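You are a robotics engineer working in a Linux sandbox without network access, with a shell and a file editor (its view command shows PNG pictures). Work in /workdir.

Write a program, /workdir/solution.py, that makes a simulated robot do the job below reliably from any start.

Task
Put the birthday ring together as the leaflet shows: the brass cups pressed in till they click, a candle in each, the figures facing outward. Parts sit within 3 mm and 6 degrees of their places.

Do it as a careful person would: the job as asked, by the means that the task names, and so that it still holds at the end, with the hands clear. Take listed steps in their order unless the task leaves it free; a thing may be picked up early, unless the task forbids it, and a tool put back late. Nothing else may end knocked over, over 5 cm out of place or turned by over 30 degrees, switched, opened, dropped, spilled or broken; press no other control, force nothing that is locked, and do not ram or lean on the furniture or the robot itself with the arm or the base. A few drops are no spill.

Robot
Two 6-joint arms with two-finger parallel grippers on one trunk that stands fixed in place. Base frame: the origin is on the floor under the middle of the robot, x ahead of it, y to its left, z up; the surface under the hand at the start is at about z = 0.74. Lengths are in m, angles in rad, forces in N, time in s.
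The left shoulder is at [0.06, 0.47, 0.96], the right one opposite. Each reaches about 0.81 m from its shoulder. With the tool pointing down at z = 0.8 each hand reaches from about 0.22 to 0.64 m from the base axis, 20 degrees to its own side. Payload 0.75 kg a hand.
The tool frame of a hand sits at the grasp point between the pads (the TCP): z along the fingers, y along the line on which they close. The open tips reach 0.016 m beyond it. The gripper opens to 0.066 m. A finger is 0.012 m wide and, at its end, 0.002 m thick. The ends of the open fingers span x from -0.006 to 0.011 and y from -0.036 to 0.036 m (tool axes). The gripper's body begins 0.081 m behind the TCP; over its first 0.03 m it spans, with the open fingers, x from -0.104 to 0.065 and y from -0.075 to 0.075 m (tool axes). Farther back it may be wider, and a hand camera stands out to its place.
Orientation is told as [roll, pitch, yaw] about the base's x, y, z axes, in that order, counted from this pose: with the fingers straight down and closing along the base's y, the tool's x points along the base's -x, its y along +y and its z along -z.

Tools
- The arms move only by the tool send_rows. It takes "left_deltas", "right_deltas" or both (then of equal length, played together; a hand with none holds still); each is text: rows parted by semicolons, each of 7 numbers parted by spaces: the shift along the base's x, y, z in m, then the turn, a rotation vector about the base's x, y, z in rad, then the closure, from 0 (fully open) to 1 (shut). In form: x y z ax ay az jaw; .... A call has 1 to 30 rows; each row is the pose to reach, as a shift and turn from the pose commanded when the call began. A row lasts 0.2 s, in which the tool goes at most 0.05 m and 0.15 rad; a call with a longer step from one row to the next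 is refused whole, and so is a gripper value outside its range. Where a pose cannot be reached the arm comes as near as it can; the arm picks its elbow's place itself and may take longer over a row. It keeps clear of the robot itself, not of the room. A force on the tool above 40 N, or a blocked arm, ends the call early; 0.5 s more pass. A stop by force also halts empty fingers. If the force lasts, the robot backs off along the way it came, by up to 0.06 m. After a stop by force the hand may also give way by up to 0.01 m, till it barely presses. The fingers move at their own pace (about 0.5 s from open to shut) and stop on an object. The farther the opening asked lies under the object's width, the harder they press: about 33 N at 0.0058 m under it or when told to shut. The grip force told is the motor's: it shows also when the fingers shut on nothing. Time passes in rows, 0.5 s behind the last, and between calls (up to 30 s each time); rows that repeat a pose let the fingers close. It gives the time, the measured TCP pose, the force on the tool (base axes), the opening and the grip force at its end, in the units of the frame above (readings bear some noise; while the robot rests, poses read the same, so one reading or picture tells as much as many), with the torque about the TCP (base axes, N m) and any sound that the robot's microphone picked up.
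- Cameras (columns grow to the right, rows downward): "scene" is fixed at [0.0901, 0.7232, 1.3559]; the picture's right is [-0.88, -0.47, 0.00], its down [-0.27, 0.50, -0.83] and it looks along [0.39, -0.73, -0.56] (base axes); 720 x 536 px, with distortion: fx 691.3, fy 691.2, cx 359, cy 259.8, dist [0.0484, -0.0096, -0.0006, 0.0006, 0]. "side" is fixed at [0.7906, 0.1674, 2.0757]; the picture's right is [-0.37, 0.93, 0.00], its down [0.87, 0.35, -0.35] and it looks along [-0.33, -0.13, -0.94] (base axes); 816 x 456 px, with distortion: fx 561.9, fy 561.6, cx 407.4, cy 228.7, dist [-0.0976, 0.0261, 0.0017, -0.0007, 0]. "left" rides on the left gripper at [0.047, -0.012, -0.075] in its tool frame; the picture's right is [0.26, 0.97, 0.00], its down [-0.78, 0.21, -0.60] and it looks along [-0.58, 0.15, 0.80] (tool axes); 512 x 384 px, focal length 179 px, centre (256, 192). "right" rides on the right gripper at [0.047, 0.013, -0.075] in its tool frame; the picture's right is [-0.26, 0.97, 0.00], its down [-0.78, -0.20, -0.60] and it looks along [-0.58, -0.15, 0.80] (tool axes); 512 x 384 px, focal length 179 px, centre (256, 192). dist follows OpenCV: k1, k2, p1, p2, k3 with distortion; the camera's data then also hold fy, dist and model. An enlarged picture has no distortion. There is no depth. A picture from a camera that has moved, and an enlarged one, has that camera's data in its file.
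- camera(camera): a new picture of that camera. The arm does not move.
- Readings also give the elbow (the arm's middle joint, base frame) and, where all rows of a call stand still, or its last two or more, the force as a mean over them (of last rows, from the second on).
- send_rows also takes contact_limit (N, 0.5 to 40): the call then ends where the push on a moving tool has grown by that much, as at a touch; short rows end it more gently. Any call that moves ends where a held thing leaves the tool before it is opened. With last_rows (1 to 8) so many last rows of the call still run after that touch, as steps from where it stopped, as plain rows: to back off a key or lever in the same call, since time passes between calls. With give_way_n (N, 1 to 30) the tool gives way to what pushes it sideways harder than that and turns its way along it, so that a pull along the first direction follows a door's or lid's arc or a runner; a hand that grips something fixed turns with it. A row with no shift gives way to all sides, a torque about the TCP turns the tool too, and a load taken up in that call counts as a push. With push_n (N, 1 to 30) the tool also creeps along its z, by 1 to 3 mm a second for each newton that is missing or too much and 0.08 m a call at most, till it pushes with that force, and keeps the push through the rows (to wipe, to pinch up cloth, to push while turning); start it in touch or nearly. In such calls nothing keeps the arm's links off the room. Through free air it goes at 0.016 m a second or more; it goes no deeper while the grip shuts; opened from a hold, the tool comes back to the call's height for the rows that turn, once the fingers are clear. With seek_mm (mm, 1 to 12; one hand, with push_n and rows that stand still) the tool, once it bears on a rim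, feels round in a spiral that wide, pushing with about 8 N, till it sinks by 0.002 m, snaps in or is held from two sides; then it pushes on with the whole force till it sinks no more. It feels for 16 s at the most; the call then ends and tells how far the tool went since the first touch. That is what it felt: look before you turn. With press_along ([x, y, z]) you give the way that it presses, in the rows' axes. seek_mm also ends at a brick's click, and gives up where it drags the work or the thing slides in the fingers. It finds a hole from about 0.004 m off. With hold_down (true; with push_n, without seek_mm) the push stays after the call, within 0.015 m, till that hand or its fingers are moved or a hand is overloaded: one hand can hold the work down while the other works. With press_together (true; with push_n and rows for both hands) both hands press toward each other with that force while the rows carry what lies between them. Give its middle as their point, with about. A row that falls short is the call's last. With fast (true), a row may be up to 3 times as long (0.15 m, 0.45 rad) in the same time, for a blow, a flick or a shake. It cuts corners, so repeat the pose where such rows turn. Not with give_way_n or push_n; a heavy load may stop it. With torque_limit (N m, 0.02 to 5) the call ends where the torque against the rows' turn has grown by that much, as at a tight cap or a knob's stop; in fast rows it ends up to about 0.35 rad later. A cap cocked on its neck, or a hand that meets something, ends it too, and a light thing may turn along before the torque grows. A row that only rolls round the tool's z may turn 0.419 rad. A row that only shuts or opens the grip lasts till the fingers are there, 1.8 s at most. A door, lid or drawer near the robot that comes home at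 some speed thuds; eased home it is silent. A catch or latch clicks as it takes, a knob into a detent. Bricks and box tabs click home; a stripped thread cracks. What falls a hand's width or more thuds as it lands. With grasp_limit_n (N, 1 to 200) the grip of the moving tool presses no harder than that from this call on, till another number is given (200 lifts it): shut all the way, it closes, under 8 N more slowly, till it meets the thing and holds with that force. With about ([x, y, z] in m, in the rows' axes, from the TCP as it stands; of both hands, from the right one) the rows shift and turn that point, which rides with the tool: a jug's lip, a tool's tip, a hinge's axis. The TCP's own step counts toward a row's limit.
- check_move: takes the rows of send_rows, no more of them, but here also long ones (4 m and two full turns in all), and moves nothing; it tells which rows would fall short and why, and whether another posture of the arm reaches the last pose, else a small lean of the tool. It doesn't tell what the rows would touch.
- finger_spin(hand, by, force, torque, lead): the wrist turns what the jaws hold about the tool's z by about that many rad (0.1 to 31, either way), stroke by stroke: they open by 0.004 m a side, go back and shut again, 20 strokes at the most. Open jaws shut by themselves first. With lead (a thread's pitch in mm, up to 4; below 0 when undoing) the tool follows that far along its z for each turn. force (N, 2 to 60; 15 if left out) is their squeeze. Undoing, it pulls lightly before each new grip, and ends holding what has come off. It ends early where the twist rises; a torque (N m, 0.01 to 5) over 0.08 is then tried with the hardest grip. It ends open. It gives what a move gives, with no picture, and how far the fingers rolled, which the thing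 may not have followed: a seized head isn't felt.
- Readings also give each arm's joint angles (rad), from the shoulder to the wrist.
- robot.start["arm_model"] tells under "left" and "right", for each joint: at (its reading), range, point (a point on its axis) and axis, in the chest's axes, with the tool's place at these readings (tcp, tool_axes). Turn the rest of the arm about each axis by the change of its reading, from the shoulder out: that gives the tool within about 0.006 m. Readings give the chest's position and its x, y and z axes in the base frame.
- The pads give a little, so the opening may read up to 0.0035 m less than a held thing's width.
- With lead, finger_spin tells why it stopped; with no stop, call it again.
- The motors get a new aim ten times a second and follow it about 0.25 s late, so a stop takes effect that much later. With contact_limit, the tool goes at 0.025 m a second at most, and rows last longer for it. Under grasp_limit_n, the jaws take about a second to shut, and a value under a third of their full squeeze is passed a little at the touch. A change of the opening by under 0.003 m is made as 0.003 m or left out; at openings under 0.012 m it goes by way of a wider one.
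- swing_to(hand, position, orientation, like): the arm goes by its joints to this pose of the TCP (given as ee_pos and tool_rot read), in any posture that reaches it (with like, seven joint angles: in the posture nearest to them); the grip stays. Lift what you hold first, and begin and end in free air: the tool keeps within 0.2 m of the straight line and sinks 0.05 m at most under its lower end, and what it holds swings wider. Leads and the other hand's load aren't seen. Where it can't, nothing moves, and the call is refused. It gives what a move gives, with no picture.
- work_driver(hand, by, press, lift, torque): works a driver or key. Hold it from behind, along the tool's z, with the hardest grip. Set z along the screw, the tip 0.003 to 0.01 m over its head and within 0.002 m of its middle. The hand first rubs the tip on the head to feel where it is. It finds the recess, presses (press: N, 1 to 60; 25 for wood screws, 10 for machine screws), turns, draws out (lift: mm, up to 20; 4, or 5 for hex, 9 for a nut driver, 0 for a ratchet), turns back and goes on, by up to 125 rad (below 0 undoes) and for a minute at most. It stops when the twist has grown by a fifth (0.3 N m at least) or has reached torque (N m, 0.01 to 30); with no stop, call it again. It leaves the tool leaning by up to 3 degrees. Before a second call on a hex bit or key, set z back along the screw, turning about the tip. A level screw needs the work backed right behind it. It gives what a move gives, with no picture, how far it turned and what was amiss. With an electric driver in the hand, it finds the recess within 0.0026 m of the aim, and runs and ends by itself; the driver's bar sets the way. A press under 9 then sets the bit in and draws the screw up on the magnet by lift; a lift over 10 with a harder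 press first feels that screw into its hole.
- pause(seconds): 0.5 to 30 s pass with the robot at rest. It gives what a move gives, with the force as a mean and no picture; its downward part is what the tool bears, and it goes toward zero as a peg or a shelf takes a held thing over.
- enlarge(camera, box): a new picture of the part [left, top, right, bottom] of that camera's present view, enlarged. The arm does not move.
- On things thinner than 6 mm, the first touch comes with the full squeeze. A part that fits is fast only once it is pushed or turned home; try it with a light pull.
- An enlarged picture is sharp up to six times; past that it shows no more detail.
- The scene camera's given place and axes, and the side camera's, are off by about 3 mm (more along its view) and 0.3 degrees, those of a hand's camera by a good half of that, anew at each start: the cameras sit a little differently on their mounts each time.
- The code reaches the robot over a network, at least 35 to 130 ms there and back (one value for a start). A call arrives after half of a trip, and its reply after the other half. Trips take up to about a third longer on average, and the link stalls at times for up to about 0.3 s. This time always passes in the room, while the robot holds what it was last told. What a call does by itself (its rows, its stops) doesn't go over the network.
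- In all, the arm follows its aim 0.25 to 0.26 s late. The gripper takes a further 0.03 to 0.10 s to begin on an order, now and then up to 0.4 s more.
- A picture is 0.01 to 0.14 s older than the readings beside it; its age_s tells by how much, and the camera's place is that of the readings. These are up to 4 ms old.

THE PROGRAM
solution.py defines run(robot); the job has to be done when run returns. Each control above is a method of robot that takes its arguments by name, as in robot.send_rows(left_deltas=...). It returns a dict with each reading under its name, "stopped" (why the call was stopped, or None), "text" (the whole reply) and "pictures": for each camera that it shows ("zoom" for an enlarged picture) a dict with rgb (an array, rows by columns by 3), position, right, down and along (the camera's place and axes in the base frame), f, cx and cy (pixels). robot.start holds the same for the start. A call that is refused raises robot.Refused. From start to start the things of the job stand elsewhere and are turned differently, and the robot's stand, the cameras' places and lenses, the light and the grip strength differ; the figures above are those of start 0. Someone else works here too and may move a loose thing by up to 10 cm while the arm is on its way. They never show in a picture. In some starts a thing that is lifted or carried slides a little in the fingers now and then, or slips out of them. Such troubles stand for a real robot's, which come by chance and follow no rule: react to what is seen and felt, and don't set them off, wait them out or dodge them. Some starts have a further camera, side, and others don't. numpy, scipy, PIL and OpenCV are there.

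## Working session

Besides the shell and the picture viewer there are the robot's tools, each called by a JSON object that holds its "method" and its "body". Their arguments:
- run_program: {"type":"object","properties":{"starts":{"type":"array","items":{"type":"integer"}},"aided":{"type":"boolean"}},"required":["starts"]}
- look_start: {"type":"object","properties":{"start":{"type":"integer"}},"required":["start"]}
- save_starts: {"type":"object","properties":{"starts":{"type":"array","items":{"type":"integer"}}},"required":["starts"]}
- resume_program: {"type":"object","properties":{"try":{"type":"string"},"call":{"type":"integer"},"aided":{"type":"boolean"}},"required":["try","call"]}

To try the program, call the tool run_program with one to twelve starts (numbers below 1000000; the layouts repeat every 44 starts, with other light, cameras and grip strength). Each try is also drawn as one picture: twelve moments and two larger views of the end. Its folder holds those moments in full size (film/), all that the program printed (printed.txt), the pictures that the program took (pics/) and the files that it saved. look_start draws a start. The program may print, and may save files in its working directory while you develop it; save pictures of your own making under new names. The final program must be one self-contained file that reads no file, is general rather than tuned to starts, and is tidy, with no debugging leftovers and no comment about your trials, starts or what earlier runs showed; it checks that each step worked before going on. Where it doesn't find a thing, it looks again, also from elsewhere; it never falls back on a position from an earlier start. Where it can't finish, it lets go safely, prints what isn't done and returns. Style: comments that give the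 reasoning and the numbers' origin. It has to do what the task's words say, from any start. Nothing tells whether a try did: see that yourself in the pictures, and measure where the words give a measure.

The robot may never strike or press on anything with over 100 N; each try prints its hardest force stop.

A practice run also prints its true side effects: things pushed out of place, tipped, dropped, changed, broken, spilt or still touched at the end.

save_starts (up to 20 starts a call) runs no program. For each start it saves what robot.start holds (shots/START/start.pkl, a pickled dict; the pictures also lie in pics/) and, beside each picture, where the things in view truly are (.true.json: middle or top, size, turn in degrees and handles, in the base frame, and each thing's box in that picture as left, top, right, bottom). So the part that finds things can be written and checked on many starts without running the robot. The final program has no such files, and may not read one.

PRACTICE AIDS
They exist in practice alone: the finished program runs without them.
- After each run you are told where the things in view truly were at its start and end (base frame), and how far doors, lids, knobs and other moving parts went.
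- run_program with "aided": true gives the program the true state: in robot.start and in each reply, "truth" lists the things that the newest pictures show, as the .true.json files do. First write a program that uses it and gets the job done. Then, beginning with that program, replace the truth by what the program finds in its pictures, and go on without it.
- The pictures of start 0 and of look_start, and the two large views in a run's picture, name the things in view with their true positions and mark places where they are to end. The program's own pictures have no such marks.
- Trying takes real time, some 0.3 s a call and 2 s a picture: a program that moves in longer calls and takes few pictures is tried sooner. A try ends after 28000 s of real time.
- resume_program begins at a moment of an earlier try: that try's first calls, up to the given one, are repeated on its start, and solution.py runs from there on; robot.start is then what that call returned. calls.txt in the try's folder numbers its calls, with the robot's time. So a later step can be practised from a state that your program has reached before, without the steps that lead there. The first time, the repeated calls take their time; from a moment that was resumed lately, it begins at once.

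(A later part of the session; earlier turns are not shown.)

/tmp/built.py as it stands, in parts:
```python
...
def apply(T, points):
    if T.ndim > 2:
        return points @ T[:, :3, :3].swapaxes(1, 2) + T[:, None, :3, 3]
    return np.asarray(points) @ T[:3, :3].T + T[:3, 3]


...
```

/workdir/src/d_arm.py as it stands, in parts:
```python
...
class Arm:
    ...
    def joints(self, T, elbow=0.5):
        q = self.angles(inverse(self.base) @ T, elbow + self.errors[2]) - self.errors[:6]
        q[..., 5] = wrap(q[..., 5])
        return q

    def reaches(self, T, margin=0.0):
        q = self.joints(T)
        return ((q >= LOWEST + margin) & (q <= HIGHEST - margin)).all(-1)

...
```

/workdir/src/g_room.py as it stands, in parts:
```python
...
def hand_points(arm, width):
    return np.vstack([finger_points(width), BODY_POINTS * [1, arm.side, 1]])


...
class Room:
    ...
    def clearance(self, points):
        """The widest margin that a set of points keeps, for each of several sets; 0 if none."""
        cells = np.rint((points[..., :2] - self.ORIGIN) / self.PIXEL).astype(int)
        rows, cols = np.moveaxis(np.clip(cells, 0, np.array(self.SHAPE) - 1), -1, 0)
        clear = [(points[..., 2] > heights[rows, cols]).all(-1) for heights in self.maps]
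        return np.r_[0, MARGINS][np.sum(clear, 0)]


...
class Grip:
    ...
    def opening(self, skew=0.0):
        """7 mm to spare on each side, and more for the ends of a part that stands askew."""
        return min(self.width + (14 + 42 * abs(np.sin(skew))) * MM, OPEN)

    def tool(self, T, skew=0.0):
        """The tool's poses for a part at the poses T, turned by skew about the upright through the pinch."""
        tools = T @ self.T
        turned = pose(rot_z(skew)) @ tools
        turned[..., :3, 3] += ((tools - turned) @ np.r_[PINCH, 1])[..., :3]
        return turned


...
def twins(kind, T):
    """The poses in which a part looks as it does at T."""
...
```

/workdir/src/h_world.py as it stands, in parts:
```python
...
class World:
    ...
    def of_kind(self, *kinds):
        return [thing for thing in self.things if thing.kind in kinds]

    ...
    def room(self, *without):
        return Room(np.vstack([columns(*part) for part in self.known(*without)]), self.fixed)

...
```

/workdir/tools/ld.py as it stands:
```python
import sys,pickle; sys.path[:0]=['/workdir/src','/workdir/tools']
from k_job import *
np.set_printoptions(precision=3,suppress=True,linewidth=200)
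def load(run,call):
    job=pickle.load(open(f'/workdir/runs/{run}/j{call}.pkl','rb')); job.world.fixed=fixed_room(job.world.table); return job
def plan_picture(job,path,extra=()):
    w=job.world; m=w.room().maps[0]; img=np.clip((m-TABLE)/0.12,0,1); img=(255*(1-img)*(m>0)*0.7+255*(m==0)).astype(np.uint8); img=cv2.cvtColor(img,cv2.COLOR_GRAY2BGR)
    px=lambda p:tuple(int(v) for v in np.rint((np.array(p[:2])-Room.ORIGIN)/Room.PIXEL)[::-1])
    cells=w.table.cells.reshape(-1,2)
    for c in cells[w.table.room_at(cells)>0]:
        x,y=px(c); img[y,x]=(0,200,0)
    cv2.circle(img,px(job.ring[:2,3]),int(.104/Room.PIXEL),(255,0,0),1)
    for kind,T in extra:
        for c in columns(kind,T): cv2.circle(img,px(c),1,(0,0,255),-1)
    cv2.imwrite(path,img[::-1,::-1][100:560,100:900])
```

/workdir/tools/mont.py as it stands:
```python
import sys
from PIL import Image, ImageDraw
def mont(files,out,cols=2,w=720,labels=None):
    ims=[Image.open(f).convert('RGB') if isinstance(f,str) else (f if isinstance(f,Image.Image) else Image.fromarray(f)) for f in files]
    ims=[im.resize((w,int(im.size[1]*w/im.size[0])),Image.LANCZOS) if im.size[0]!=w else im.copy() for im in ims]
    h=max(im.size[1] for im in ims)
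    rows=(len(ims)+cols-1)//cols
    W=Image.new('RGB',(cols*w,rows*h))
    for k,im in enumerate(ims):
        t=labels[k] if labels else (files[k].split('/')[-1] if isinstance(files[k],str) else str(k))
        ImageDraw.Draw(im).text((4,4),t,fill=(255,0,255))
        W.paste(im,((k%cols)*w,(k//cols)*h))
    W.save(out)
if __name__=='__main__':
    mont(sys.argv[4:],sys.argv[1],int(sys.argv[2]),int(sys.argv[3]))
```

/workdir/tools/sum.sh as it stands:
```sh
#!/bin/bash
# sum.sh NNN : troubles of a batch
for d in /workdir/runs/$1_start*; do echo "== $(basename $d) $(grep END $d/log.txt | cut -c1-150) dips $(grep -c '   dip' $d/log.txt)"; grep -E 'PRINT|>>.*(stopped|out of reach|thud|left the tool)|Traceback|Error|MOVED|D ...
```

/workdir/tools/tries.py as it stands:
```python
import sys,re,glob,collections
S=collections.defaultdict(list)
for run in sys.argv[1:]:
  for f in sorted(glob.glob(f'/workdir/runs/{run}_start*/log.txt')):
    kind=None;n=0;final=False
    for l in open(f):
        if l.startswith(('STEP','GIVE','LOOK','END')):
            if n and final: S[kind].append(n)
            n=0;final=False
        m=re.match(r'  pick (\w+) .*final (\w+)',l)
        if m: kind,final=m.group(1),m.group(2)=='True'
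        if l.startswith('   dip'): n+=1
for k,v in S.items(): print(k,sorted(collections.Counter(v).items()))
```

{"method": "run_program", "body": {"starts": [18,19,20,21,22,23,24,25], "aided": true}}

```text
start 18: the program ran to its end; ended at 1075 s after 670 calls; force stops 0; side effects: none; picture: runs/042_start18/film.png
truly, at the start (base frame, m): ring quarter middle [0.513, 0.106, 0.749], turned 61.0 degrees; ring quarter middle [0.594, 0.302, 0.749], turned -113.0 degrees; ring quarter middle [0.338, 0.322, 0.749], turned 52.0 degrees; ring quarter middle [0.472, 0.351, 0.749], turned -79.0 degrees; birthday candle middle [0.61, -0.07, 0.785], turned 174.0 degrees; birthday candle middle [0.606, -0.108, 0.785], turned 174.0 degrees; birthday candle middle [0.602, -0.147, 0.785], turned 174.0 degrees; birthday candle middle [0.598, -0.186, 0.785], turned 174.0 degrees; birthday candle middle [0.594, -0.225, 0.785], turned 174.0 degrees; heart figure middle [0.351, -0.135, 0.764], turned 25.0 degrees; flower figure middle [0.398, -0.199, 0.768], turned -110.0 degrees; five figure middle [0.69, -0.186, 0.771], turned -177.0 degrees; brass candle cup middle [0.347, 0.127, 0.752], turned 90.0 degrees; brass candle cup middle [0.406, 0.06, 0.752], turned 162.0 degrees; brass candle cup middle [0.465, 0.238, 0.752], turned 53.0 degrees; brass candle cup middle [0.444, -0.119, 0.752], turned 95.0 degrees
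truly, at the end (base frame, m): ring quarter middle [0.328, 0.04, 0.749], turned 88.0 degrees; ring quarter middle [0.401, -0.035, 0.749], turned 179.0 degrees; ring quarter middle [0.477, 0.037, 0.749], turned -91.0 degrees; ring quarter middle [0.404, 0.112, 0.749], turned -1.0 degrees; birthday candle middle [0.327, 0.072, 0.798], turned -179.0 degrees; birthday candle middle [0.369, -0.037, 0.798], turned -60.0 degrees; birthday candle middle [0.432, -0.038, 0.798], turned -57.0 degrees; birthday candle middle [0.48, 0.069, 0.798], turned -118.0 degrees; birthday candle middle [0.436, 0.114, 0.798], turned -179.0 degrees; heart figure middle [0.373, 0.115, 0.771], turned 21.0 degrees; flower figure middle [0.325, 0.009, 0.775], turned -69.0 degrees; five figure middle [0.478, 0.006, 0.778], turned 66.0 degrees; brass candle cup middle [0.48, 0.069, 0.761], turned 103.0 degrees; brass candle cup middle [0.327, 0.072, 0.761], turned 150.0 degrees; brass candle cup middle [0.436, 0.114, 0.761], turned 38.0 degrees; brass candle cup middle [0.369, -0.037, 0.761], turned 102.0 degrees
undone 0

start 19: the program ran to its end; ended at 882 s after 607 calls; force stops 0; side effects: none; picture: runs/042_start19/film.png
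truly, at the start (base frame, m): ring quarter middle [0.459, 0.035, 0.749], turned 72.0 degrees; ring quarter middle [0.506, 0.257, 0.749], turned -98.0 degrees; ring quarter middle [0.236, 0.322, 0.749], turned 90.0 degrees; ring quarter middle [0.367, 0.211, 0.749], turned 77.0 degrees; birthday candle middle [0.51, -0.098, 0.785], turned -174.0 degrees; birthday candle middle [0.514, -0.137, 0.785], turned -174.0 degrees; birthday candle middle [0.519, -0.176, 0.785], turned -174.0 degrees; birthday candle middle [0.523, -0.214, 0.785], turned -174.0 degrees; birthday candle middle [0.527, -0.253, 0.785], turned -174.0 degrees; heart figure middle [0.304, -0.157, 0.764], turned -22.0 degrees; flower figure middle [0.226, 0.113, 0.768], turned 63.0 degrees; five figure middle [0.255, -0.221, 0.771], turned -162.0 degrees; brass candle cup middle [0.365, 0.081, 0.752], turned -60.0 degrees; brass candle cup middle [0.263, 0.037, 0.752], turned 100.0 degrees; brass candle cup middle [0.266, -0.081, 0.752], turned -90.0 degrees; brass candle cup middle [0.35, -0.088, 0.752], turned 82.0 degrees
truly, at the end (base frame, m): ring quarter middle [0.278, 0.082, 0.749], turned 58.0 degrees; ring quarter middle [0.301, -0.019, 0.749], turned 148.0 degrees; ring quarter middle [0.403, 0.004, 0.749], turned -122.0 degrees; ring quarter middle [0.38, 0.106, 0.749], turned -32.0 degrees; birthday candle middle [0.293, 0.111, 0.798], turned 160.0 degrees; birthday candle middle [0.273, -0.004, 0.798], turned 161.0 degrees; birthday candle middle [0.326, -0.038, 0.798], turned 165.0 degrees; birthday candle middle [0.422, 0.03, 0.798], turned -66.0 degrees; birthday candle middle [0.408, 0.091, 0.798], turned 172.0 degrees; heart figure middle [0.354, 0.124, 0.771], turned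 -9.0 degrees; flower figure middle [0.259, 0.057, 0.775], turned 80.0 degrees; five figure middle [0.388, -0.024, 0.778], turned 35.0 degrees; brass candle cup middle [0.408, 0.091, 0.761], turned -77.0 degrees; brass candle cup middle [0.293, 0.11, 0.761], turned 114.0 degrees; brass candle cup middle [0.273, -0.004, 0.761], turned -66.0 degrees; brass candle cup middle [0.326, -0.038, 0.761], turned 78.0 degrees
undone 0

start 20: the program ran to its end; ended at 951 s after 599 calls; force stops 0; side effects: none; picture: runs/042_start20/film.png
truly, at the start (base frame, m): ring quarter middle [0.465, 0.082, 0.749], turned 21.0 degrees; ring quarter middle [0.484, 0.302, 0.749], turned 83.0 degrees; ring quarter middle [0.288, 0.289, 0.749], turned 107.0 degrees; ring quarter middle [0.272, 0.079, 0.749], turned 135.0 degrees; birthday candle middle [0.486, -0.126, 0.785], turned -167.0 degrees; birthday candle middle [0.495, -0.164, 0.785], turned -167.0 degrees; birthday candle middle [0.504, -0.202, 0.785], turned -167.0 degrees; birthday candle middle [0.513, -0.24, 0.785], turned -167.0 degrees; birthday candle middle [0.522, -0.278, 0.785], turned -167.0 degrees; heart figure middle [0.241, -0.204, 0.764], turned -58.0 degrees; flower figure middle [0.398, 0.184, 0.768], turned -105.0 degrees; five figure middle [0.543, -0.004, 0.771], turned -156.0 degrees; brass candle cup middle [0.365, -0.201, 0.752], turned 32.0 degrees; brass candle cup middle [0.347, -0.128, 0.752], turned 41.0 degrees; brass candle cup middle [0.507, -0.063, 0.752], turned -178.0 degrees; brass candle cup middle [0.634, -0.197, 0.752], turned -73.0 degrees
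truly, at the end (base frame, m): ring quarter middle [0.381, 0.08, 0.749], turned -63.0 degrees; ring quarter middle [0.282, 0.112, 0.749], turned 27.0 degrees; ring quarter middle [0.25, 0.013, 0.749], turned 117.0 degrees; ring quarter middle [0.35, -0.019, 0.749], turned -153.0 degrees; birthday candle middle [0.398, 0.053, 0.798], turned -73.0 degrees; birthday candle middle [0.309, 0.129, 0.798], turned -57.0 degrees; birthday candle middle [0.253, 0.101, 0.798], turned -41.0 degrees; birthday candle middle [0.263, -0.016, 0.798], turned 152.0 degrees; birthday candle middle [0.323, -0.035, 0.798], turned -116.0 degrees; heart figure middle [0.379, -0.007, 0.771], turned -130.0 degrees; flower figure middle [0.369, 0.109, 0.775], turned -41.0 degrees; five figure middle [0.234, 0.04, 0.778], turned -85.0 degrees; brass candle cup middle [0.262, -0.016, 0.761], turned 85.0 degrees; brass candle cup middle [0.309, 0.129, 0.761], turned -166.0 degrees; brass candle cup middle [0.252, 0.1, 0.761], turned -136.0 degrees; brass candle cup middle [0.323, -0.036, 0.761], turned 24.0 degrees
undone 0

start 21: the program ran to its end; ended at 912 s after 566 calls; force stops 0; side effects: none; picture: runs/042_start21/film.png
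truly, at the start (base frame, m): ring quarter middle [0.494, -0.05, 0.749], turned -72.0 degrees; ring quarter middle [0.656, 0.22, 0.749], turned -21.0 degrees; ring quarter middle [0.39, 0.195, 0.749], turned -81.0 degrees; ring quarter middle [0.501, 0.205, 0.749], turned -87.0 degrees; birthday candle middle [0.637, -0.206, 0.785], turned 177.0 degrees; birthday candle middle [0.635, -0.245, 0.785], turned 177.0 degrees; birthday candle middle [0.633, -0.284, 0.785], turned 177.0 degrees; birthday candle middle [0.631, -0.323, 0.785], turned 177.0 degrees; birthday candle middle [0.629, -0.362, 0.785], turned 177.0 degrees; heart figure middle [0.454, -0.17, 0.764], turned 19.0 degrees; flower figure middle [0.568, -0.182, 0.768], turned 30.0 degrees; five figure middle [0.389, -0.001, 0.771], turned -90.0 degrees; brass candle cup middle [0.335, -0.094, 0.752], turned 79.0 degrees; brass candle cup middle [0.404, -0.287, 0.752], turned 65.0 degrees; brass candle cup middle [0.456, -0.275, 0.752], turned -141.0 degrees; brass candle cup middle [0.35, -0.254, 0.752], turned -171.0 degrees
truly, at the end (base frame, m): ring quarter middle [0.438, -0.042, 0.749], turned -151.0 degrees; ring quarter middle [0.467, 0.059, 0.749], turned -61.0 degrees; ring quarter middle [0.367, 0.087, 0.749], turned 29.0 degrees; ring quarter middle [0.338, -0.013, 0.749], turned 119.0 degrees; birthday candle middle [0.412, -0.059, 0.798], turned -133.0 degrees; birthday candle middle [0.485, 0.032, 0.798], turned -118.0 degrees; birthday candle middle [0.454, 0.088, 0.798], turned -100.0 degrees; birthday candle middle [0.339, 0.074, 0.798], turned -72.0 degrees; birthday candle middle [0.321, 0.014, 0.798], turned -127.0 degrees; heart figure middle [0.351, -0.041, 0.771], turned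 142.0 degrees; flower figure middle [0.467, -0.029, 0.775], turned 52.0 degrees; five figure middle [0.394, 0.104, 0.778], turned -173.0 degrees; brass candle cup middle [0.412, -0.059, 0.761], turned 81.0 degrees; brass candle cup middle [0.338, 0.074, 0.761], turned -96.0 degrees; brass candle cup middle [0.321, 0.014, 0.761], turned -90.0 degrees; brass candle cup middle [0.454, 0.088, 0.761], turned 2.0 degrees
undone 0

start 22: the program ran to its end; ended at 896 s after 598 calls; force stops 0; side effects: none; picture: runs/042_start22/film.png
truly, at the start (base frame, m): ring quarter middle [0.369, -0.155, 0.749], turned -11.0 degrees; ring quarter middle [0.514, 0.031, 0.749], turned 79.0 degrees; ring quarter middle [0.259, 0.079, 0.749], turned -44.0 degrees; ring quarter middle [0.41, 0.151, 0.749], turned 83.0 degrees; birthday candle middle [0.509, -0.265, 0.785], turned -175.0 degrees; birthday candle middle [0.512, -0.303, 0.785], turned -175.0 degrees; birthday candle middle [0.515, -0.342, 0.785], turned -175.0 degrees; birthday candle middle [0.518, -0.381, 0.785], turned -175.0 degrees; birthday candle middle [0.522, -0.42, 0.785], turned -175.0 degrees; heart figure middle [0.255, -0.177, 0.764], turned 169.0 degrees; flower figure middle [0.305, -0.061, 0.768], turned -19.0 degrees; five figure middle [0.336, -0.403, 0.771], turned 76.0 degrees; brass candle cup middle [0.261, -0.284, 0.752], turned -27.0 degrees; brass candle cup middle [0.5, -0.08, 0.752], turned 107.0 degrees; brass candle cup middle [0.224, -0.424, 0.752], turned 113.0 degrees; brass candle cup middle [0.348, -0.353, 0.752], turned -84.0 degrees
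truly, at the end (base frame, m): ring quarter middle [0.259, -0.067, 0.749], turned 91.0 degrees; ring quarter middle [0.335, -0.139, 0.749], turned -178.0 degrees; ring quarter middle [0.407, -0.063, 0.749], turned -89.0 degrees; ring quarter middle [0.332, 0.009, 0.749], turned 2.0 degrees; birthday candle middle [0.256, -0.036, 0.798], turned 163.0 degrees; birthday candle middle [0.303, -0.142, 0.798], turned 153.0 degrees; birthday candle middle [0.366, -0.141, 0.798], turned 135.0 degrees; birthday candle middle [0.409, -0.032, 0.798], turned -49.0 degrees; birthday candle middle [0.363, 0.012, 0.798], turned -121.0 degrees; heart figure middle [0.3, 0.01, 0.771], turned -156.0 degrees; flower figure middle [0.258, -0.099, 0.775], turned 114.0 degrees; five figure middle [0.411, -0.095, 0.778], turned 68.0 degrees; brass candle cup middle [0.303, -0.142, 0.761], turned -15.0 degrees; brass candle cup middle [0.256, -0.036, 0.761], turned -107.0 degrees; brass candle cup middle [0.363, 0.012, 0.761], turned 33.0 degrees; brass candle cup middle [0.409, -0.032, 0.761], turned 76.0 degrees
undone 0

start 23: the program ran to its end; ended at 1074 s after 702 calls; force stops 1, the hardest at 40 N; side effects: none; picture: runs/042_start23/film.png
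truly, at the start (base frame, m): ring quarter middle [0.453, 0.037, 0.749], turned 61.0 degrees; ring quarter middle [0.548, 0.34, 0.749], turned -166.0 degrees; ring quarter middle [0.257, 0.24, 0.749], turned -51.0 degrees; ring quarter middle [0.391, 0.236, 0.749], turned -97.0 degrees; birthday candle middle [0.525, -0.111, 0.785], turned 176.0 degrees; birthday candle middle [0.522, -0.15, 0.785], turned 176.0 degrees; birthday candle middle [0.519, -0.189, 0.785], turned 176.0 degrees; birthday candle middle [0.516, -0.227, 0.785], turned 176.0 degrees; birthday candle middle [0.513, -0.266, 0.785], turned 176.0 degrees; heart figure middle [0.221, -0.184, 0.764], turned 97.0 degrees; flower figure middle [0.456, -0.105, 0.768], turned 91.0 degrees; five figure middle [0.316, 0.046, 0.771], turned 6.0 degrees; brass candle cup middle [0.296, -0.077, 0.752], turned -90.0 degrees; brass candle cup middle [0.343, -0.236, 0.752], turned -109.0 degrees; brass candle cup middle [0.303, -0.157, 0.752], turned 178.0 degrees; brass candle cup middle [0.647, -0.209, 0.752], turned 101.0 degrees
truly, at the end (base frame, m): ring quarter middle [0.344, -0.052, 0.749], turned -179.0 degrees; ring quarter middle [0.416, 0.023, 0.749], turned -89.0 degrees; ring quarter middle [0.341, 0.096, 0.749], turned 1.0 degrees; ring quarter middle [0.268, 0.021, 0.749], turned 91.0 degrees; birthday candle middle [0.313, -0.055, 0.798], turned 142.0 degrees; birthday candle middle [0.419, -0.008, 0.798], turned 155.0 degrees; birthday candle middle [0.418, 0.055, 0.798], turned -69.0 degrees; birthday candle middle [0.309, 0.098, 0.798], turned -54.0 degrees; birthday candle middle [0.265, 0.053, 0.798], turned -144.0 degrees; heart figure middle [0.267, -0.011, 0.771], turned -67.0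 degrees; flower figure middle [0.376, -0.054, 0.775], turned 23.0 degrees; five figure middle [0.372, 0.098, 0.778], turned 159.0 degrees; brass candle cup middle [0.419, -0.008, 0.761], turned -105.0 degrees; brass candle cup middle [0.309, 0.098, 0.761], turned 76.0 degrees; brass candle cup middle [0.312, -0.055, 0.761], turned -127.0 degrees; brass candle cup middle [0.265, 0.052, 0.761], turned -177.0 degrees
undone 0

start 24: the program ran to its end; ended at 1306 s after 823 calls; force stops 0; side effects: none; picture: runs/042_start24/film.png
truly, at the start (base frame, m): ring quarter middle [0.56, -0.003, 0.749], turned 44.0 degrees; ring quarter middle [0.613, 0.18, 0.749], turned -107.0 degrees; ring quarter middle [0.39, -0.031, 0.749], turned -40.0 degrees; ring quarter middle [0.394, 0.157, 0.749], turned -85.0 degrees; birthday candle middle [0.622, -0.177, 0.785], turned -175.0 degrees; birthday candle middle [0.625, -0.216, 0.785], turned -175.0 degrees; birthday candle middle [0.629, -0.255, 0.785], turned -175.0 degrees; birthday candle middle [0.632, -0.293, 0.785], turned -175.0 degrees; birthday candle middle [0.636, -0.332, 0.785], turned -175.0 degrees; heart figure middle [0.57, -0.279, 0.75], turned 70.0 degrees; flower figure middle [0.522, -0.124, 0.768], turned -96.0 degrees; five figure middle [0.398, -0.187, 0.771], turned -4.0 degrees; brass candle cup middle [0.382, -0.241, 0.752], turned 49.0 degrees; brass candle cup middle [0.443, -0.151, 0.752], turned -64.0 degrees; brass candle cup middle [0.445, -0.218, 0.752], turned 75.0 degrees; brass candle cup middle [0.335, -0.173, 0.752], turned 30.0 degrees
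truly, at the end (base frame, m): ring quarter middle [0.337, -0.066, 0.749], turned 120.0 degrees; ring quarter middle [0.437, -0.094, 0.749], turned -151.0 degrees; ring quarter middle [0.465, 0.006, 0.749], turned -61.0 degrees; ring quarter middle [0.365, 0.035, 0.749], turned 29.0 degrees; birthday candle middle [0.319, -0.04, 0.798], turned -5.0 degrees; birthday candle middle [0.411, -0.112, 0.798], turned -6.0 degrees; birthday candle middle [0.466, -0.081, 0.798], turned -31.0 degrees; birthday candle middle [0.452, 0.035, 0.798], turned -93.0 degrees; birthday candle middle [0.391, 0.053, 0.798], turned -125.0 degrees; heart figure middle [0.336, 0.022, 0.771], turned -129.0 degrees; flower figure middle [0.35, -0.094, 0.775], turned -38.0 degrees; five figure middle [0.483, -0.02, 0.778], turned 97.0 degrees; brass candle cup middle [0.452, 0.035, 0.761], turned -64.0 degrees; brass candle cup middle [0.411, -0.112, 0.761], turned -89.0 degrees; brass candle cup middle [0.466, -0.081, 0.761], turned 7.0 degrees; brass candle cup middle [0.319, -0.04, 0.761], turned 89.0 degrees
undone 0

start 25: the program ran to its end; ended at 900 s after 599 calls; force stops 0; side effects: none; picture: runs/042_start25/film.png
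truly, at the start (base frame, m): ring quarter middle [0.457, -0.011, 0.749], turned -86.0 degrees; ring quarter middle [0.505, 0.164, 0.749], turned -83.0 degrees; ring quarter middle [0.303, -0.031, 0.749], turned 86.0 degrees; ring quarter middle [0.332, 0.19, 0.749], turned 163.0 degrees; birthday candle middle [0.546, -0.216, 0.785], turned 172.0 degrees; birthday candle middle [0.541, -0.254, 0.785], turned 172.0 degrees; birthday candle middle [0.535, -0.293, 0.785], turned 172.0 degrees; birthday candle middle [0.53, -0.332, 0.785], turned 172.0 degrees; birthday candle middle [0.524, -0.37, 0.785], turned 172.0 degrees; heart figure middle [0.392, -0.141, 0.764], turned 13.0 degrees; flower figure middle [0.668, -0.377, 0.768], turned 128.0 degrees; five figure middle [0.358, -0.341, 0.771], turned -108.0 degrees; brass candle cup middle [0.525, -0.008, 0.752], turned 75.0 degrees; brass candle cup middle [0.338, -0.216, 0.752], turned -100.0 degrees; brass candle cup middle [0.289, -0.348, 0.752], turned -158.0 degrees; brass candle cup middle [0.241, -0.309, 0.752], turned -80.0 degrees
truly, at the end (base frame, m): ring quarter middle [0.401, -0.037, 0.749], turned -121.0 degrees; ring quarter middle [0.376, 0.065, 0.749], turned -32.0 degrees; ring quarter middle [0.275, 0.041, 0.749], turned 59.0 degrees; ring quarter middle [0.299, -0.062, 0.749], turned 148.0 degrees; birthday candle middle [0.386, -0.066, 0.798], turned 149.0 degrees; birthday candle middle [0.404, 0.051, 0.798], turned -76.0 degrees; birthday candle middle [0.351, 0.084, 0.798], turned -58.0 degrees; birthday candle middle [0.257, 0.015, 0.798], turned 167.0 degrees; birthday candle middle [0.271, -0.047, 0.798], turned -133.0 degrees; heart figure middle [0.325, -0.08, 0.771],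 turned -9.0 degrees; flower figure middle [0.419, -0.011, 0.775], turned -99.0 degrees; five figure middle [0.289, 0.069, 0.778], turned -143.0 degrees; brass candle cup middle [0.404, 0.05, 0.761], turned 0.0 degrees; brass candle cup middle [0.351, 0.083, 0.761], turned 72.0 degrees; brass candle cup middle [0.271, -0.047, 0.761], turned -110.0 degrees; brass candle cup middle [0.257, 0.015, 0.761], turned -3.0 degrees
undone 0
```

```bash
cd /workdir; tools/sum.sh 042 8; python3 tools/tries.py 042; grep -h SKEW runs/042*/log.txt | cut -c1-140
```

```text
== 042_start18 END 670 t 1075.3 cpu 65 [] dips 26
      1 MOVED 137 ring quarter [0.567, 0.235, 0.749] tilt 0 from belief 75 mm
      1     >> 137 send_rows stopped in row 7 (left hand): the held thing left the tool; the commanded pose is now the measured one
      1  the green quarter slipped out of the fingers.
== 042_start19 END 607 t 882.0 cpu 65 [] dips 27
== 042_start20 END 599 t 950.9 cpu 60 [] dips 24
== 042_start21 END 566 t 911.5 cpu 55 [] dips 24
== 042_start22 END 598 t 896.2 cpu 64 [] dips 26
      1 MOVED 162 ring quarter [0.457, 0.07, 0.749] tilt 0 from belief 95 mm
      1  the red quarter is not where it was.
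== 042_start23 END 702 t 1074.3 cpu 64 [] dips 31
      1     >> 124 send_rows stopped in row 6 (left hand): the held thing left the tool; the commanded pose is now the measured one
      1  the green quarter slipped out of the fingers.
      1     >> 226 send_rows left hand out of reach, approached as far as the arm can: row 2 (row 2: the arm would meet the robot's body; 
      1  the left arm was stopped: a row fell short.
      1 MOVED 250 ring quarter [0.393, 0.184, 0.749] tilt 0 from belief 44 mm
      1     >> 250 send_rows stopped in row 19 (left hand): the held thing left the tool; the commanded pose is now the measured one
      1  the red quarter slipped out of the fingers.
      1     >> 429 send_rows stopped in row 7 (left hand): the force on the tool passed its limit at 40 N (the readings are from after the
== 042_start24 END 823 t 1305.5 cpu 108 [] dips 26
      3  no hand can bring the heart to its place.
== 042_start25 END 599 t 900.2 cpu 59 [] dips 24
      1     >> 73 send_rows stopped in row 11 (left hand): the held thing left the tool; the commanded pose is now the measured one
      1  the blue quarter slipped out of the fingers.
green [(1, 7), (2, 1)]
yellow [(1, 8)]
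red [(2, 4), (4, 5)]
cup [(1, 39), (2, 1)]
candle [(1, 40)]
five [(1, 8)]
flower [(1, 8)]
heart [(1, 8)]
  pick heart right lean 90 w 42.0 final False SKEW 14 [ 548.3 -270.8] -> [ 335. -175.] elbow 0.84 1.87 LYING
```

```bash
cd /workdir; grep -n -A200 "STEP.*heart" runs/042_start24/log.txt | grep -vE "find (blue|green|yellow|red)" | cut -c1-170 | head -48; echo; grep -B6 -A2 ">> 226" runs/042_start23/log.txt | cut -c1-260; grep -E "^22[3-8] " runs/042_start23/plays.txt
```

```text
244:STEP call 567 t 871 a heart in the red quarter ring [403.7 -30.7] 119
245-PRINT Looking again, since no hand can bring the heart to its place.
250-   find heart 18 [98 85 0.549,-0.272 L] [64 28 0.558,-0.266]
251-SURVEY heart 0.549,-0.272 y72 LYING
252:STEP call 631 t 978 a heart in the red quarter ring [403.4 -30.3] 120
253-PRINT Looking again, since no hand can bring the heart to its place.
258-   find heart 18 [98 90 0.548,-0.271 L] [56 20 0.554,-0.290]
259-SURVEY heart 0.548,-0.271 y-110 LYING
260:STEP call 692 t 1085 a heart in the red quarter ring [403.  -29.8] 120
261-PRINT Looking again, since no hand can bring the heart to its place.
266-   find heart 18 [99 79 0.548,-0.271 L] [56 19 0.561,-0.267]
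267-SURVEY heart 0.548,-0.271 y71 LYING
268:STEP call 753 t 1189 a heart in the red quarter ring [402.8 -29.7] 120
269-  pick heart right lean 90 w 42.0 final False SKEW 14 [ 548.3 -270.8] -> [ 335. -175.] elbow 0.84 1.87 LYING
270-   fit o104 heart 0.97/220 [  1.   -0.   -0.2 -10.   -6.5 -14.2]
271-   fit o105 heart 0.32/160 [  0.4   1.7   1.8 -17.9  49.  -46.6]
272-     refit o106 heart 0.83/161 [   2.1    9.1   -0.4   19.1  -11.7 -248.9]
273-  picked w 38.5 held off [  1.9  -9.3  -1.4  50.5   9.8 244.6]
274-   fit o107 heart 0.99/163 [-0.2  0.1 -0.3 -3.  -3.1  1.2]
275-   sink 2 calls, to seat 2.6 went [-0.3 -0.4 -3.4 -3.1  2.9 -1.8] F [-9.6, -7.6, 19.9]
276-   fit o108 heart 1.00/211 [-0.4 -0.3 -0.7 -8.3  3.4  3.7]
277:STEP call 772 t 1228 a heart in the red quarter ring [402.8 -29.7] 120
278-  pick heart right lean 45 w 42.0 final False  [ 334.4 -175.2] -> [ 335. -175.] elbow 1.65 1.77 LYING
279-   fit o109 heart 0.98/214 [ 0.5 -0.5  0.1 14.7 -2.  -8.7]
280-   fit o110 heart 1.00/154 [-0.1 -0.1  0.3 10.1 10.5  6. ]
281-  picked w 40.0 held off [ -0.9   0.2  -0.   -4.8 -14.6  -3.4]
282-   fit o111 heart 0.97/156 [-0.   0.  -0.4 -1.7 -4.7 -1.3]
283-   sink 2 calls, to seat 3.1 went [ 0.9  0.6 -3.8  5.8  0.4 -2.9] F [-9.1, -7.2, 16.4]
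284-   fit o112 heart 0.97/165 [ 0.2 -0.9  0.   0.1  0.2 -2.2]
285:STEP call 789 t 1257 a heart in the red quarter ring [402.8 -29.7] 120
286-  pick heart right lean -8 w 12.0 final True  [ 337.4 -173.9] -> [335.8  21.8] elbow 1.98 1.15 
287-   fit o113 heart 0.98/161 [-0.9 -0.7 -0.   0.1 -0.3 -3.8]
288-   fit o114 heart 0.99/86 [  1.    0.4  -0.3   5.7 -14.1   2.3]
289-  picked w 11.2 held off [ -0.5  -0.4   0.6   5.4 -14.   -3.1]
290-   fit o115 red 0.95/220 [ 2.4 -1.3  0.   0.3 -0.2  0.6]
291-   fit o116 heart 0.79/86 [ 0.   0.1 -0.2 -0.3  1.7  0.6]
292-   dip 8 calls [-0.6  0.8 -1.2  5.6  2.1 -5.8] F [-0.7, -2.5, 3.8]
293-   sink 3 calls, to seat 8.8 went [  1.    0.5 -10.6   1.3  -1.7  -1.2] F [-3.4, -5.7, 13.2]
294-   fit o117 red 0.93/184 [ 0.5  0.6 -0.  -0.1  0.2 -4. ] heart 0.96/104 [ 0.  -0.2  0.9  0.9 -7.1 -5.9]
295-  misfit a heart in the red quarter 1.2 mm 2.0 deg
296-LOOK OVER call 816
297-   fit o118 blue 0.99/112 [-1.6  1.1 -0.  -0.1 -0.  -0.6] green 0.98/81 [-0.8  0.2  0.  -0.   0.   9.6]
298-  misfit the green quarter 0.8 mm 0.8 deg
299-   fit o119 green 0.99/111 [-1.6  0.1  0.   0.  -0.1 -3.5] yellow 0.97/112 [ 0.5 -0.3  0.   0.1 -0.1 -1.4]
300-  misfit the yellow quarter 0.3 mm 0.8 deg
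301-   fit o120 yellow 0.97/130 [-0.3  0.2  0.   0.1 -0.  -4.1] red 0.95/117 [ 1.7 -1.1 -0.  -0.  -0.  11.2]
302-  misfit the red quarter 1.1 mm 1.1 deg
303-   fit o121 blue 0.98/108 [ 0.2  0.1 -0.  -0.   0.  -0.7] candle 0.92/25 [ 0.4 -0.  -0.  -1.1  3.6  2.5]

   fit o29 yellow 0.89/208 [-1.2  0.7  0.   0.1 -0.1 34.7]
   fit o30 blue 0.20/54 [ 0.6 -1.5  0.  -0.   0.   4.3]
     refit o31 blue 0.85/48 [ 2.4 -2.2 -0.  -0.1  0.  33.1]
   fit o32 red 0.88/281 [  0.3  -1.1   0.7 -98.1  -4.   25.6]
   dip 5 calls [-1.1 -0.1  0.3  4.7  0.8 -0.9] F [-0.3, 0.1, 6.3]
   dip 4 calls [-0.8  0.8 -3.1 -2.1  2.6 -1.9] F [-1.1, 2.7, 6.3]
    >> 226 send_rows left hand out of reach, approached as far as the arm can: row 2 (row 2: the arm would meet the robot's body; short by 0.006 m and 0.0 rad)
   sink 3 calls, to seat 7.2 went [ 0.4  0.2 -6.7  0.1 -0.3  0.4] F [2.9, -9.2, -2.6]
PRINT Looking again, since the left arm was stopped: a row fell short.
223 l dip 2 q [1196  756 1397  -61  987 -403] aim-q [ 0 -4 -7  0  0  1] tcp [251.   15.7 767. ] F [-1.1, 2.7, 6.3] w 44.8
224 l follow 2 q [1207  809 1297  -90 1106 -377] aim-q [  4  -4 -18  -5  11   4] tcp [251.9  13.7 766.2] F [-6.8, 18.5, 2.5] w 44.8
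225 l sink 2 q [1208  821 1298  -92 1093 -374] aim-q [ 0 -1 -7  2 -2 -1] tcp [252.3  13.8 759.8] F [-0.4, -2.2, 4.0] w 44.8
227 l sink 2 q [1207  822 1298  -90 1093 -376] aim-q [  0 -29  -6   0   0   1] tcp [252.2  13.9 759.5] F [2.9, -9.2, -2.6] w 44.8
```

```bash
cd /workdir; for s in 18 19 20 21 22 23 24 25; do echo "== $s"; awk '/STEP/{p=0} /pick red.*final True/{p=1} p' runs/042_start$s/log.txt | grep -E "pick red|dip|sink|misfit" | cut -c1-130; done
```

```text
== 18
  pick red left lean 0 w 44.0 final True  [473.8 361.8] -> [403.2 127.6] elbow 1.76 1.46 
   dip 3 calls [ 0.5 -1.1  0.5 -5.2 -5.9 -2.9] F [1.4, -0.6, 7.3]
   dip 5 calls [  2.   -2.3   5.8 -13.   -8.9   0.5] F [-3.0, 4.1, 12.1]
   sink 1 calls, to seat 14.7 went [ 0.4 -0.7 -2.7 -6.  -7.  -4.2] F [-2.6, 2.8, 11.6]
   dip 2 calls [-2.2  0.6 -4.3  5.1  8.5 -0.8] F [-8.1, 8.4, 4.4]
   dip 2 calls [-0.7  0.4 -2.6  1.7  3.   3.4] F [-4.5, 4.4, 5.4]
   sink 2 calls, to seat 7.7 went [ 0.6 -1.5 -7.9 -4.7 -7.4 -2.5] F [-7.4, 9.5, 14.8]
  misfit the red quarter 1.2 mm 1.8 deg
== 19
  pick red left lean 0 w 44.0 final True  [359.7 213.2] -> [382.4 113.6] elbow 1.92 1.48 
   dip 4 calls [-0.8  1.1 -3.1  2.2  1.8 -3.4] F [-6.1, 7.1, 3.4]
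   dip 2 calls [ 1.5 -1.2  0.5 -2.8 -4.4  4.9] F [-7.1, 9.2, 6.0]
   sink 1 calls, to seat 13.2 went [ 0.5 -0.3 -1.8 -5.3 -5.   0.1] F [-1.2, 3.1, 13.2]
   dip 2 calls [-0.6  2.1 -4.9  6.   3.5 -4. ] F [-8.5, 8.1, 1.7]
   dip 4 calls [-1.2  0.7 -2.5 -2.7  4.2  1.1] F [-8.7, 10.1, 3.9]
   sink 2 calls, to seat 7.6 went [ 0.7 -0.9 -8.4 -7.5 -4.8 -1.1] F [-9.9, 10.1, 14.4]
  misfit the red quarter 1.2 mm 1.0 deg
== 20
  pick red right lean 0 w 44.0 final True  [ 409.3 -354.6] -> [347.4 -23.9] elbow 2.01 1.17 
   dip 2 calls [-0.6 -0.4 -2.8 -3.5  4.2 -7.1] F [-4.7, -7.8, 2.8]
   dip 3 calls [ 0.3 -0.7 -1.   1.8 -0.7  1.3] F [-1.0, -0.7, 4.6]
   sink 3 calls, to seat 8.1 went [ 0.5  0.8 -9.9  2.3  0.3 -3.8] F [-6.4, -9.9, 14.0]
  misfit the red quarter 0.9 mm 1.0 deg
== 21
  pick red left lean -8 w 44.0 final True  [512.2 207. ] -> [335.3 -19.1] elbow 1.15 1.17 
   dip 5 calls [ 0.  -0.3  0.1 -3.8  1.1  2.7] F [-0.9, 1.3, 7.1]
   dip 4 calls [-0.6 -0.  -0.8 -5.8 -3.4 -1.8] F [2.7, -3.5, 4.4]
   sink 2 calls, to seat 7.0 went [ 0.9 -1.3 -7.6 -5.2 -3.  -0. ] F [-6.4, 10.2, 12.3]
  misfit the red quarter 1.0 mm 1.1 deg
== 22
  pick red left lean 0 w 44.0 final True  [406.5 151.3] -> [337.9  17.1] elbow 1.55 1.20 
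  misfit the green quarter 0.6 mm 1.6 deg
  misfit the yellow quarter 0.5 mm 0.1 deg
  pick red left lean -8 w 44.0 final True  [452.8  70.9] -> [337.9  17.1] elbow 1.10 1.09 
   dip 2 calls [ 0.3 -0.1  0.5 -2.4  1.3 -0.9] F [-0.3, -0.8, 5.2]
   dip 2 calls [  1.6  -2.3   6.  -12.8  -5.9  -1.9] F [-1.7, 2.3, 12.0]
   sink 1 calls, to seat 15.9 went [ 0.2 -0.3  0.1 -1.  -2.3 -3.8] F [-11.0, 18.3, 13.0]
   dip 3 calls [-0.1  0.8  0.3  0.2 -4.   1.6] F [-3.9, 5.5, 5.9]
   dip 5 calls [-0.2  1.3 -2.2  0.2  2.  -0.3] F [-1.7, 1.8, 5.3]
   sink 2 calls, to seat 5.7 went [ 0.4 -0.5 -6.2 -2.6 -4.8 -3.5] F [-8.9, 15.5, 13.6]
  misfit the red quarter 0.6 mm 1.7 deg
== 23
  pick red left lean 0 w 44.0 final True  [393.2 235.7] -> [250.6  21.7] elbow 1.87 1.45 
   dip 2 calls [-0.2  0.7 -3.   2.7  4.5  2.4] F [-2.6, 5.4, 6.0]
   dip 4 calls [ 0.5 -0.2  1.1 -6.  -4.9  0.8] F [-2.9, 8.7, 8.6]
   sink 1 calls, to seat 11.6 went [ 0.4 -1.5 -0.9 -2.1 -0.9 -2. ] F [-2.6, 5.3, 14.0]
   dip 5 calls [-1.1 -0.1  0.3  4.7  0.8 -0.9] F [-0.3, 0.1, 6.3]
   dip 4 calls [-0.8  0.8 -3.1 -2.1  2.6 -1.9] F [-1.1, 2.7, 6.3]
   sink 3 calls, to seat 7.2 went [ 0.4  0.2 -6.7  0.1 -0.3  0.4] F [2.9, -9.2, -2.6]
   dip 6 calls [-1.5  0.1 -3.2  0.9  2.9 14.2] F [-3.1, 2.4, 4.0]
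   sink 3 calls, to seat 11.8 went [  1.   -1.2 -13.   -0.9  -5.1   4.5] F [-11.8, 8.5, 23.1]
  misfit the green quarter 3.4 mm 1.8 deg
  misfit the yellow quarter 2.4 mm 1.1 deg
  pick red left lean 8 w 44.0 final True  [394.2 232.6] -> [256.3  15.3] elbow 1.98 1.09 
  misfit the green quarter 3.4 mm 1.8 deg
  misfit the yellow quarter 2.4 mm 1.1 deg
  pick red left lean -16 w 44.0 final True  [386.  175.6] -> [256.3  15.3] elbow 1.99 1.73 
   dip 5 calls [-1.5  2.1 -4.7  8.7  3.6 -9.6] F [-6.8, 9.6, 2.4]
   dip 2 calls [-0.6 -0.8 -0.1 -6.1 -1.4 -2.8] F [0.6, 1.8, 7.9]
   sink 2 calls, to seat 7.3 went [ 0.3 -2.1 -8.2 -8.6 -5.  -4.3] F [-2.4, 6.5, 16.6]
  misfit the red quarter 1.7 mm 1.4 deg
== 24
  pick red left lean 0 w 44.0 final True  [405.4 157.4] -> [363.2  42.3] elbow 1.57 1.24 
   dip 3 calls [-1.1  1.2 -3.5  3.5  5.3  0.1] F [-10.2, 14.5, 3.9]
   dip 3 calls [  1.8  -2.1   4.6 -15.4 -12.8   6.8] F [0.2, 2.0, 8.0]
   sink 1 calls, to seat 13.4 went [ 0.3 -0.5 -0.1 -1.8 -2.6 -4. ] F [-4.4, 5.9, 12.4]
   dip 2 calls [-0.1 -0.1  0.3 -4.2 -1.  -3.5] F [-0.4, 0.4, 4.6]
   dip 5 calls [-0.4  0.  -0.1 -5.  -1.4  1.5] F [0.0, 0.2, 4.6]
   sink 2 calls, to seat 7.6 went [-0.5 -0.7 -8.   0.6 -0.8  0.1] F [-13.6, 20.3, 13.9]
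  misfit the red quarter 1.7 mm 2.0 deg
== 25
  pick red left lean -16 w 44.0 final True  [334.9 183.6] -> [301.6 -69.4] elbow 2.11 1.09 
   dip 9 calls [-0.1  1.1 -0.3 -3.7 -1.4 -0.5] F [2.5, -7.5, 6.9]
   dip 3 calls [-1.   0.6 -1.4  1.1  6.1  1.5] F [2.4, -6.5, 4.6]
   sink 2 calls, to seat 7.7 went [ 0.7 -0.9 -8.8 -4.3  0.4  1.1] F [-4.3, 8.0, 11.1]
  misfit the red quarter 1.4 mm 0.7 deg
```

```bash
cd /workdir/tools; cat > /tmp/t3.py <<'E'
import sys,time; sys.path[:0]=['/workdir/tools']
from ld import *
for call in (567,631,692,753):
    job=load('042_start24',call); w=job.world; th=w.of_kind('heart')[0]; room=w.room(th); a=w.arms[0]
    print(call,th.T[:3,3],th.T[:3,2],th.T[:3,1])
    for sk in (0,7,-7,14,-14):
        out=[]
        for g in GRIPS['heart']:
            for T in twins('heart',th.T):
                t=g.tool(T,sk*DEG)
                if abs(t[2,1])<.1 and t[2,2]<-np.cos(56*DEG):
                    P=apply(t,hand_points(a,g.opening(sk*DEG)))
                    out.append((g.lean,round(float(a.joints(t)[2]),2),bool(a.reaches(t,.03)),float(room.clearance(P[None])[0]*1000),round((P[:,2].min()-TABLE)*1000)))
        if sk==0 or call==567: print('  ',sk,out)
plan_picture(job,'/tmp/p.png',[('heart',th.T)])
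im=cv2.imread('/tmp/p.png'); cv2.imwrite('/tmp/p.png',cv2.resize(im[80:260,480:700],None,fx=3,fy=3,interpolation=0))
E
rm -f /tmp/p.png /tmp/m.png; python3 /tmp/t3.py; python3 mont.py /tmp/m.png 2 600 /tmp/p.png ../runs/042_start24/o104heart.jpg
```

```text
567 [ 0.549 -0.271  0.752] [ 0.925 -0.346 -0.157] [ 0.147 -0.054  0.988]
   0 [(45, 0.5, False, 0.0, 0), (-45, 0.5, False, 0.0, -22), (54, 0.5, False, 0.0, 0), (-54, 0.5, False, 0.0, 1), (90, 0.78, True, 0.0, 2), (-90, 0.73, False, 0.0, 2)]
   7 [(45, 0.5, False, 0.0, 0), (-45, 0.5, False, 0.0, -22), (54, 0.5, False, 0.0, 0), (-54, 0.5, False, 0.0, 1), (90, 0.76, False, 0.0, 2), (-90, 0.7, False, 0.0, 2)]
   -7 [(45, 0.5, False, 0.0, 0), (-45, 0.5, False, 0.0, -22), (54, 0.5, False, 0.0, 0), (-54, 0.5, False, 0.0, 1), (90, 0.81, True, 0.0, 2), (-90, 0.77, False, 0.0, 2)]
   14 [(45, 0.5, False, 0.0, 0), (-45, 0.5, False, 0.0, -22), (54, 0.5, False, 0.0, 0), (-54, 0.5, False, 0.0, 1), (90, 0.74, False, 1.5, 2), (-90, 0.68, False, 1.5, 2)]
   -14 [(45, 0.5, False, 0.0, 0), (-45, 0.5, False, 0.0, -22), (54, 0.5, False, 0.0, 0), (-54, 0.5, False, 0.0, 1), (90, 0.84, True, 0.0, 2), (-90, 0.8, True, 0.0, 2)]
631 [ 0.549 -0.272  0.752] [ 0.938 -0.312 -0.149] [ 0.137 -0.061  0.989]
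   0 [(45, 0.5, False, 0.0, 0), (-45, 0.5, False, 0.0, -21), (54, 0.5, False, 0.0, 0), (-54, 0.5, False, 0.0, 1), (90, 0.81, True, 0.0, 2), (-90, 0.76, False, 0.0, 2)]
692 [ 0.548 -0.271  0.753] [ 0.931 -0.341 -0.134] [-0.124  0.048 -0.991]
   0 [(45, 0.5, False, 0.0, 2), (-45, 0.5, False, 0.0, -16), (54, 0.5, False, 0.0, 2), (-54, 0.5, False, 0.0, 3), (90, 0.83, True, 0.0, 4), (-90, 0.79, True, 0.0, 4)]
753 [ 0.548 -0.271  0.753] [ 0.935 -0.329 -0.131] [ 0.122 -0.05   0.991]
   0 [(45, 0.5, False, 0.0, 2), (-45, 0.5, False, 0.0, -16), (54, 0.5, False, 0.0, 2), (-54, 0.5, False, 0.0, 3), (90, 0.84, True, 0.0, 4), (-90, 0.8, True, 0.0, 4)]
```

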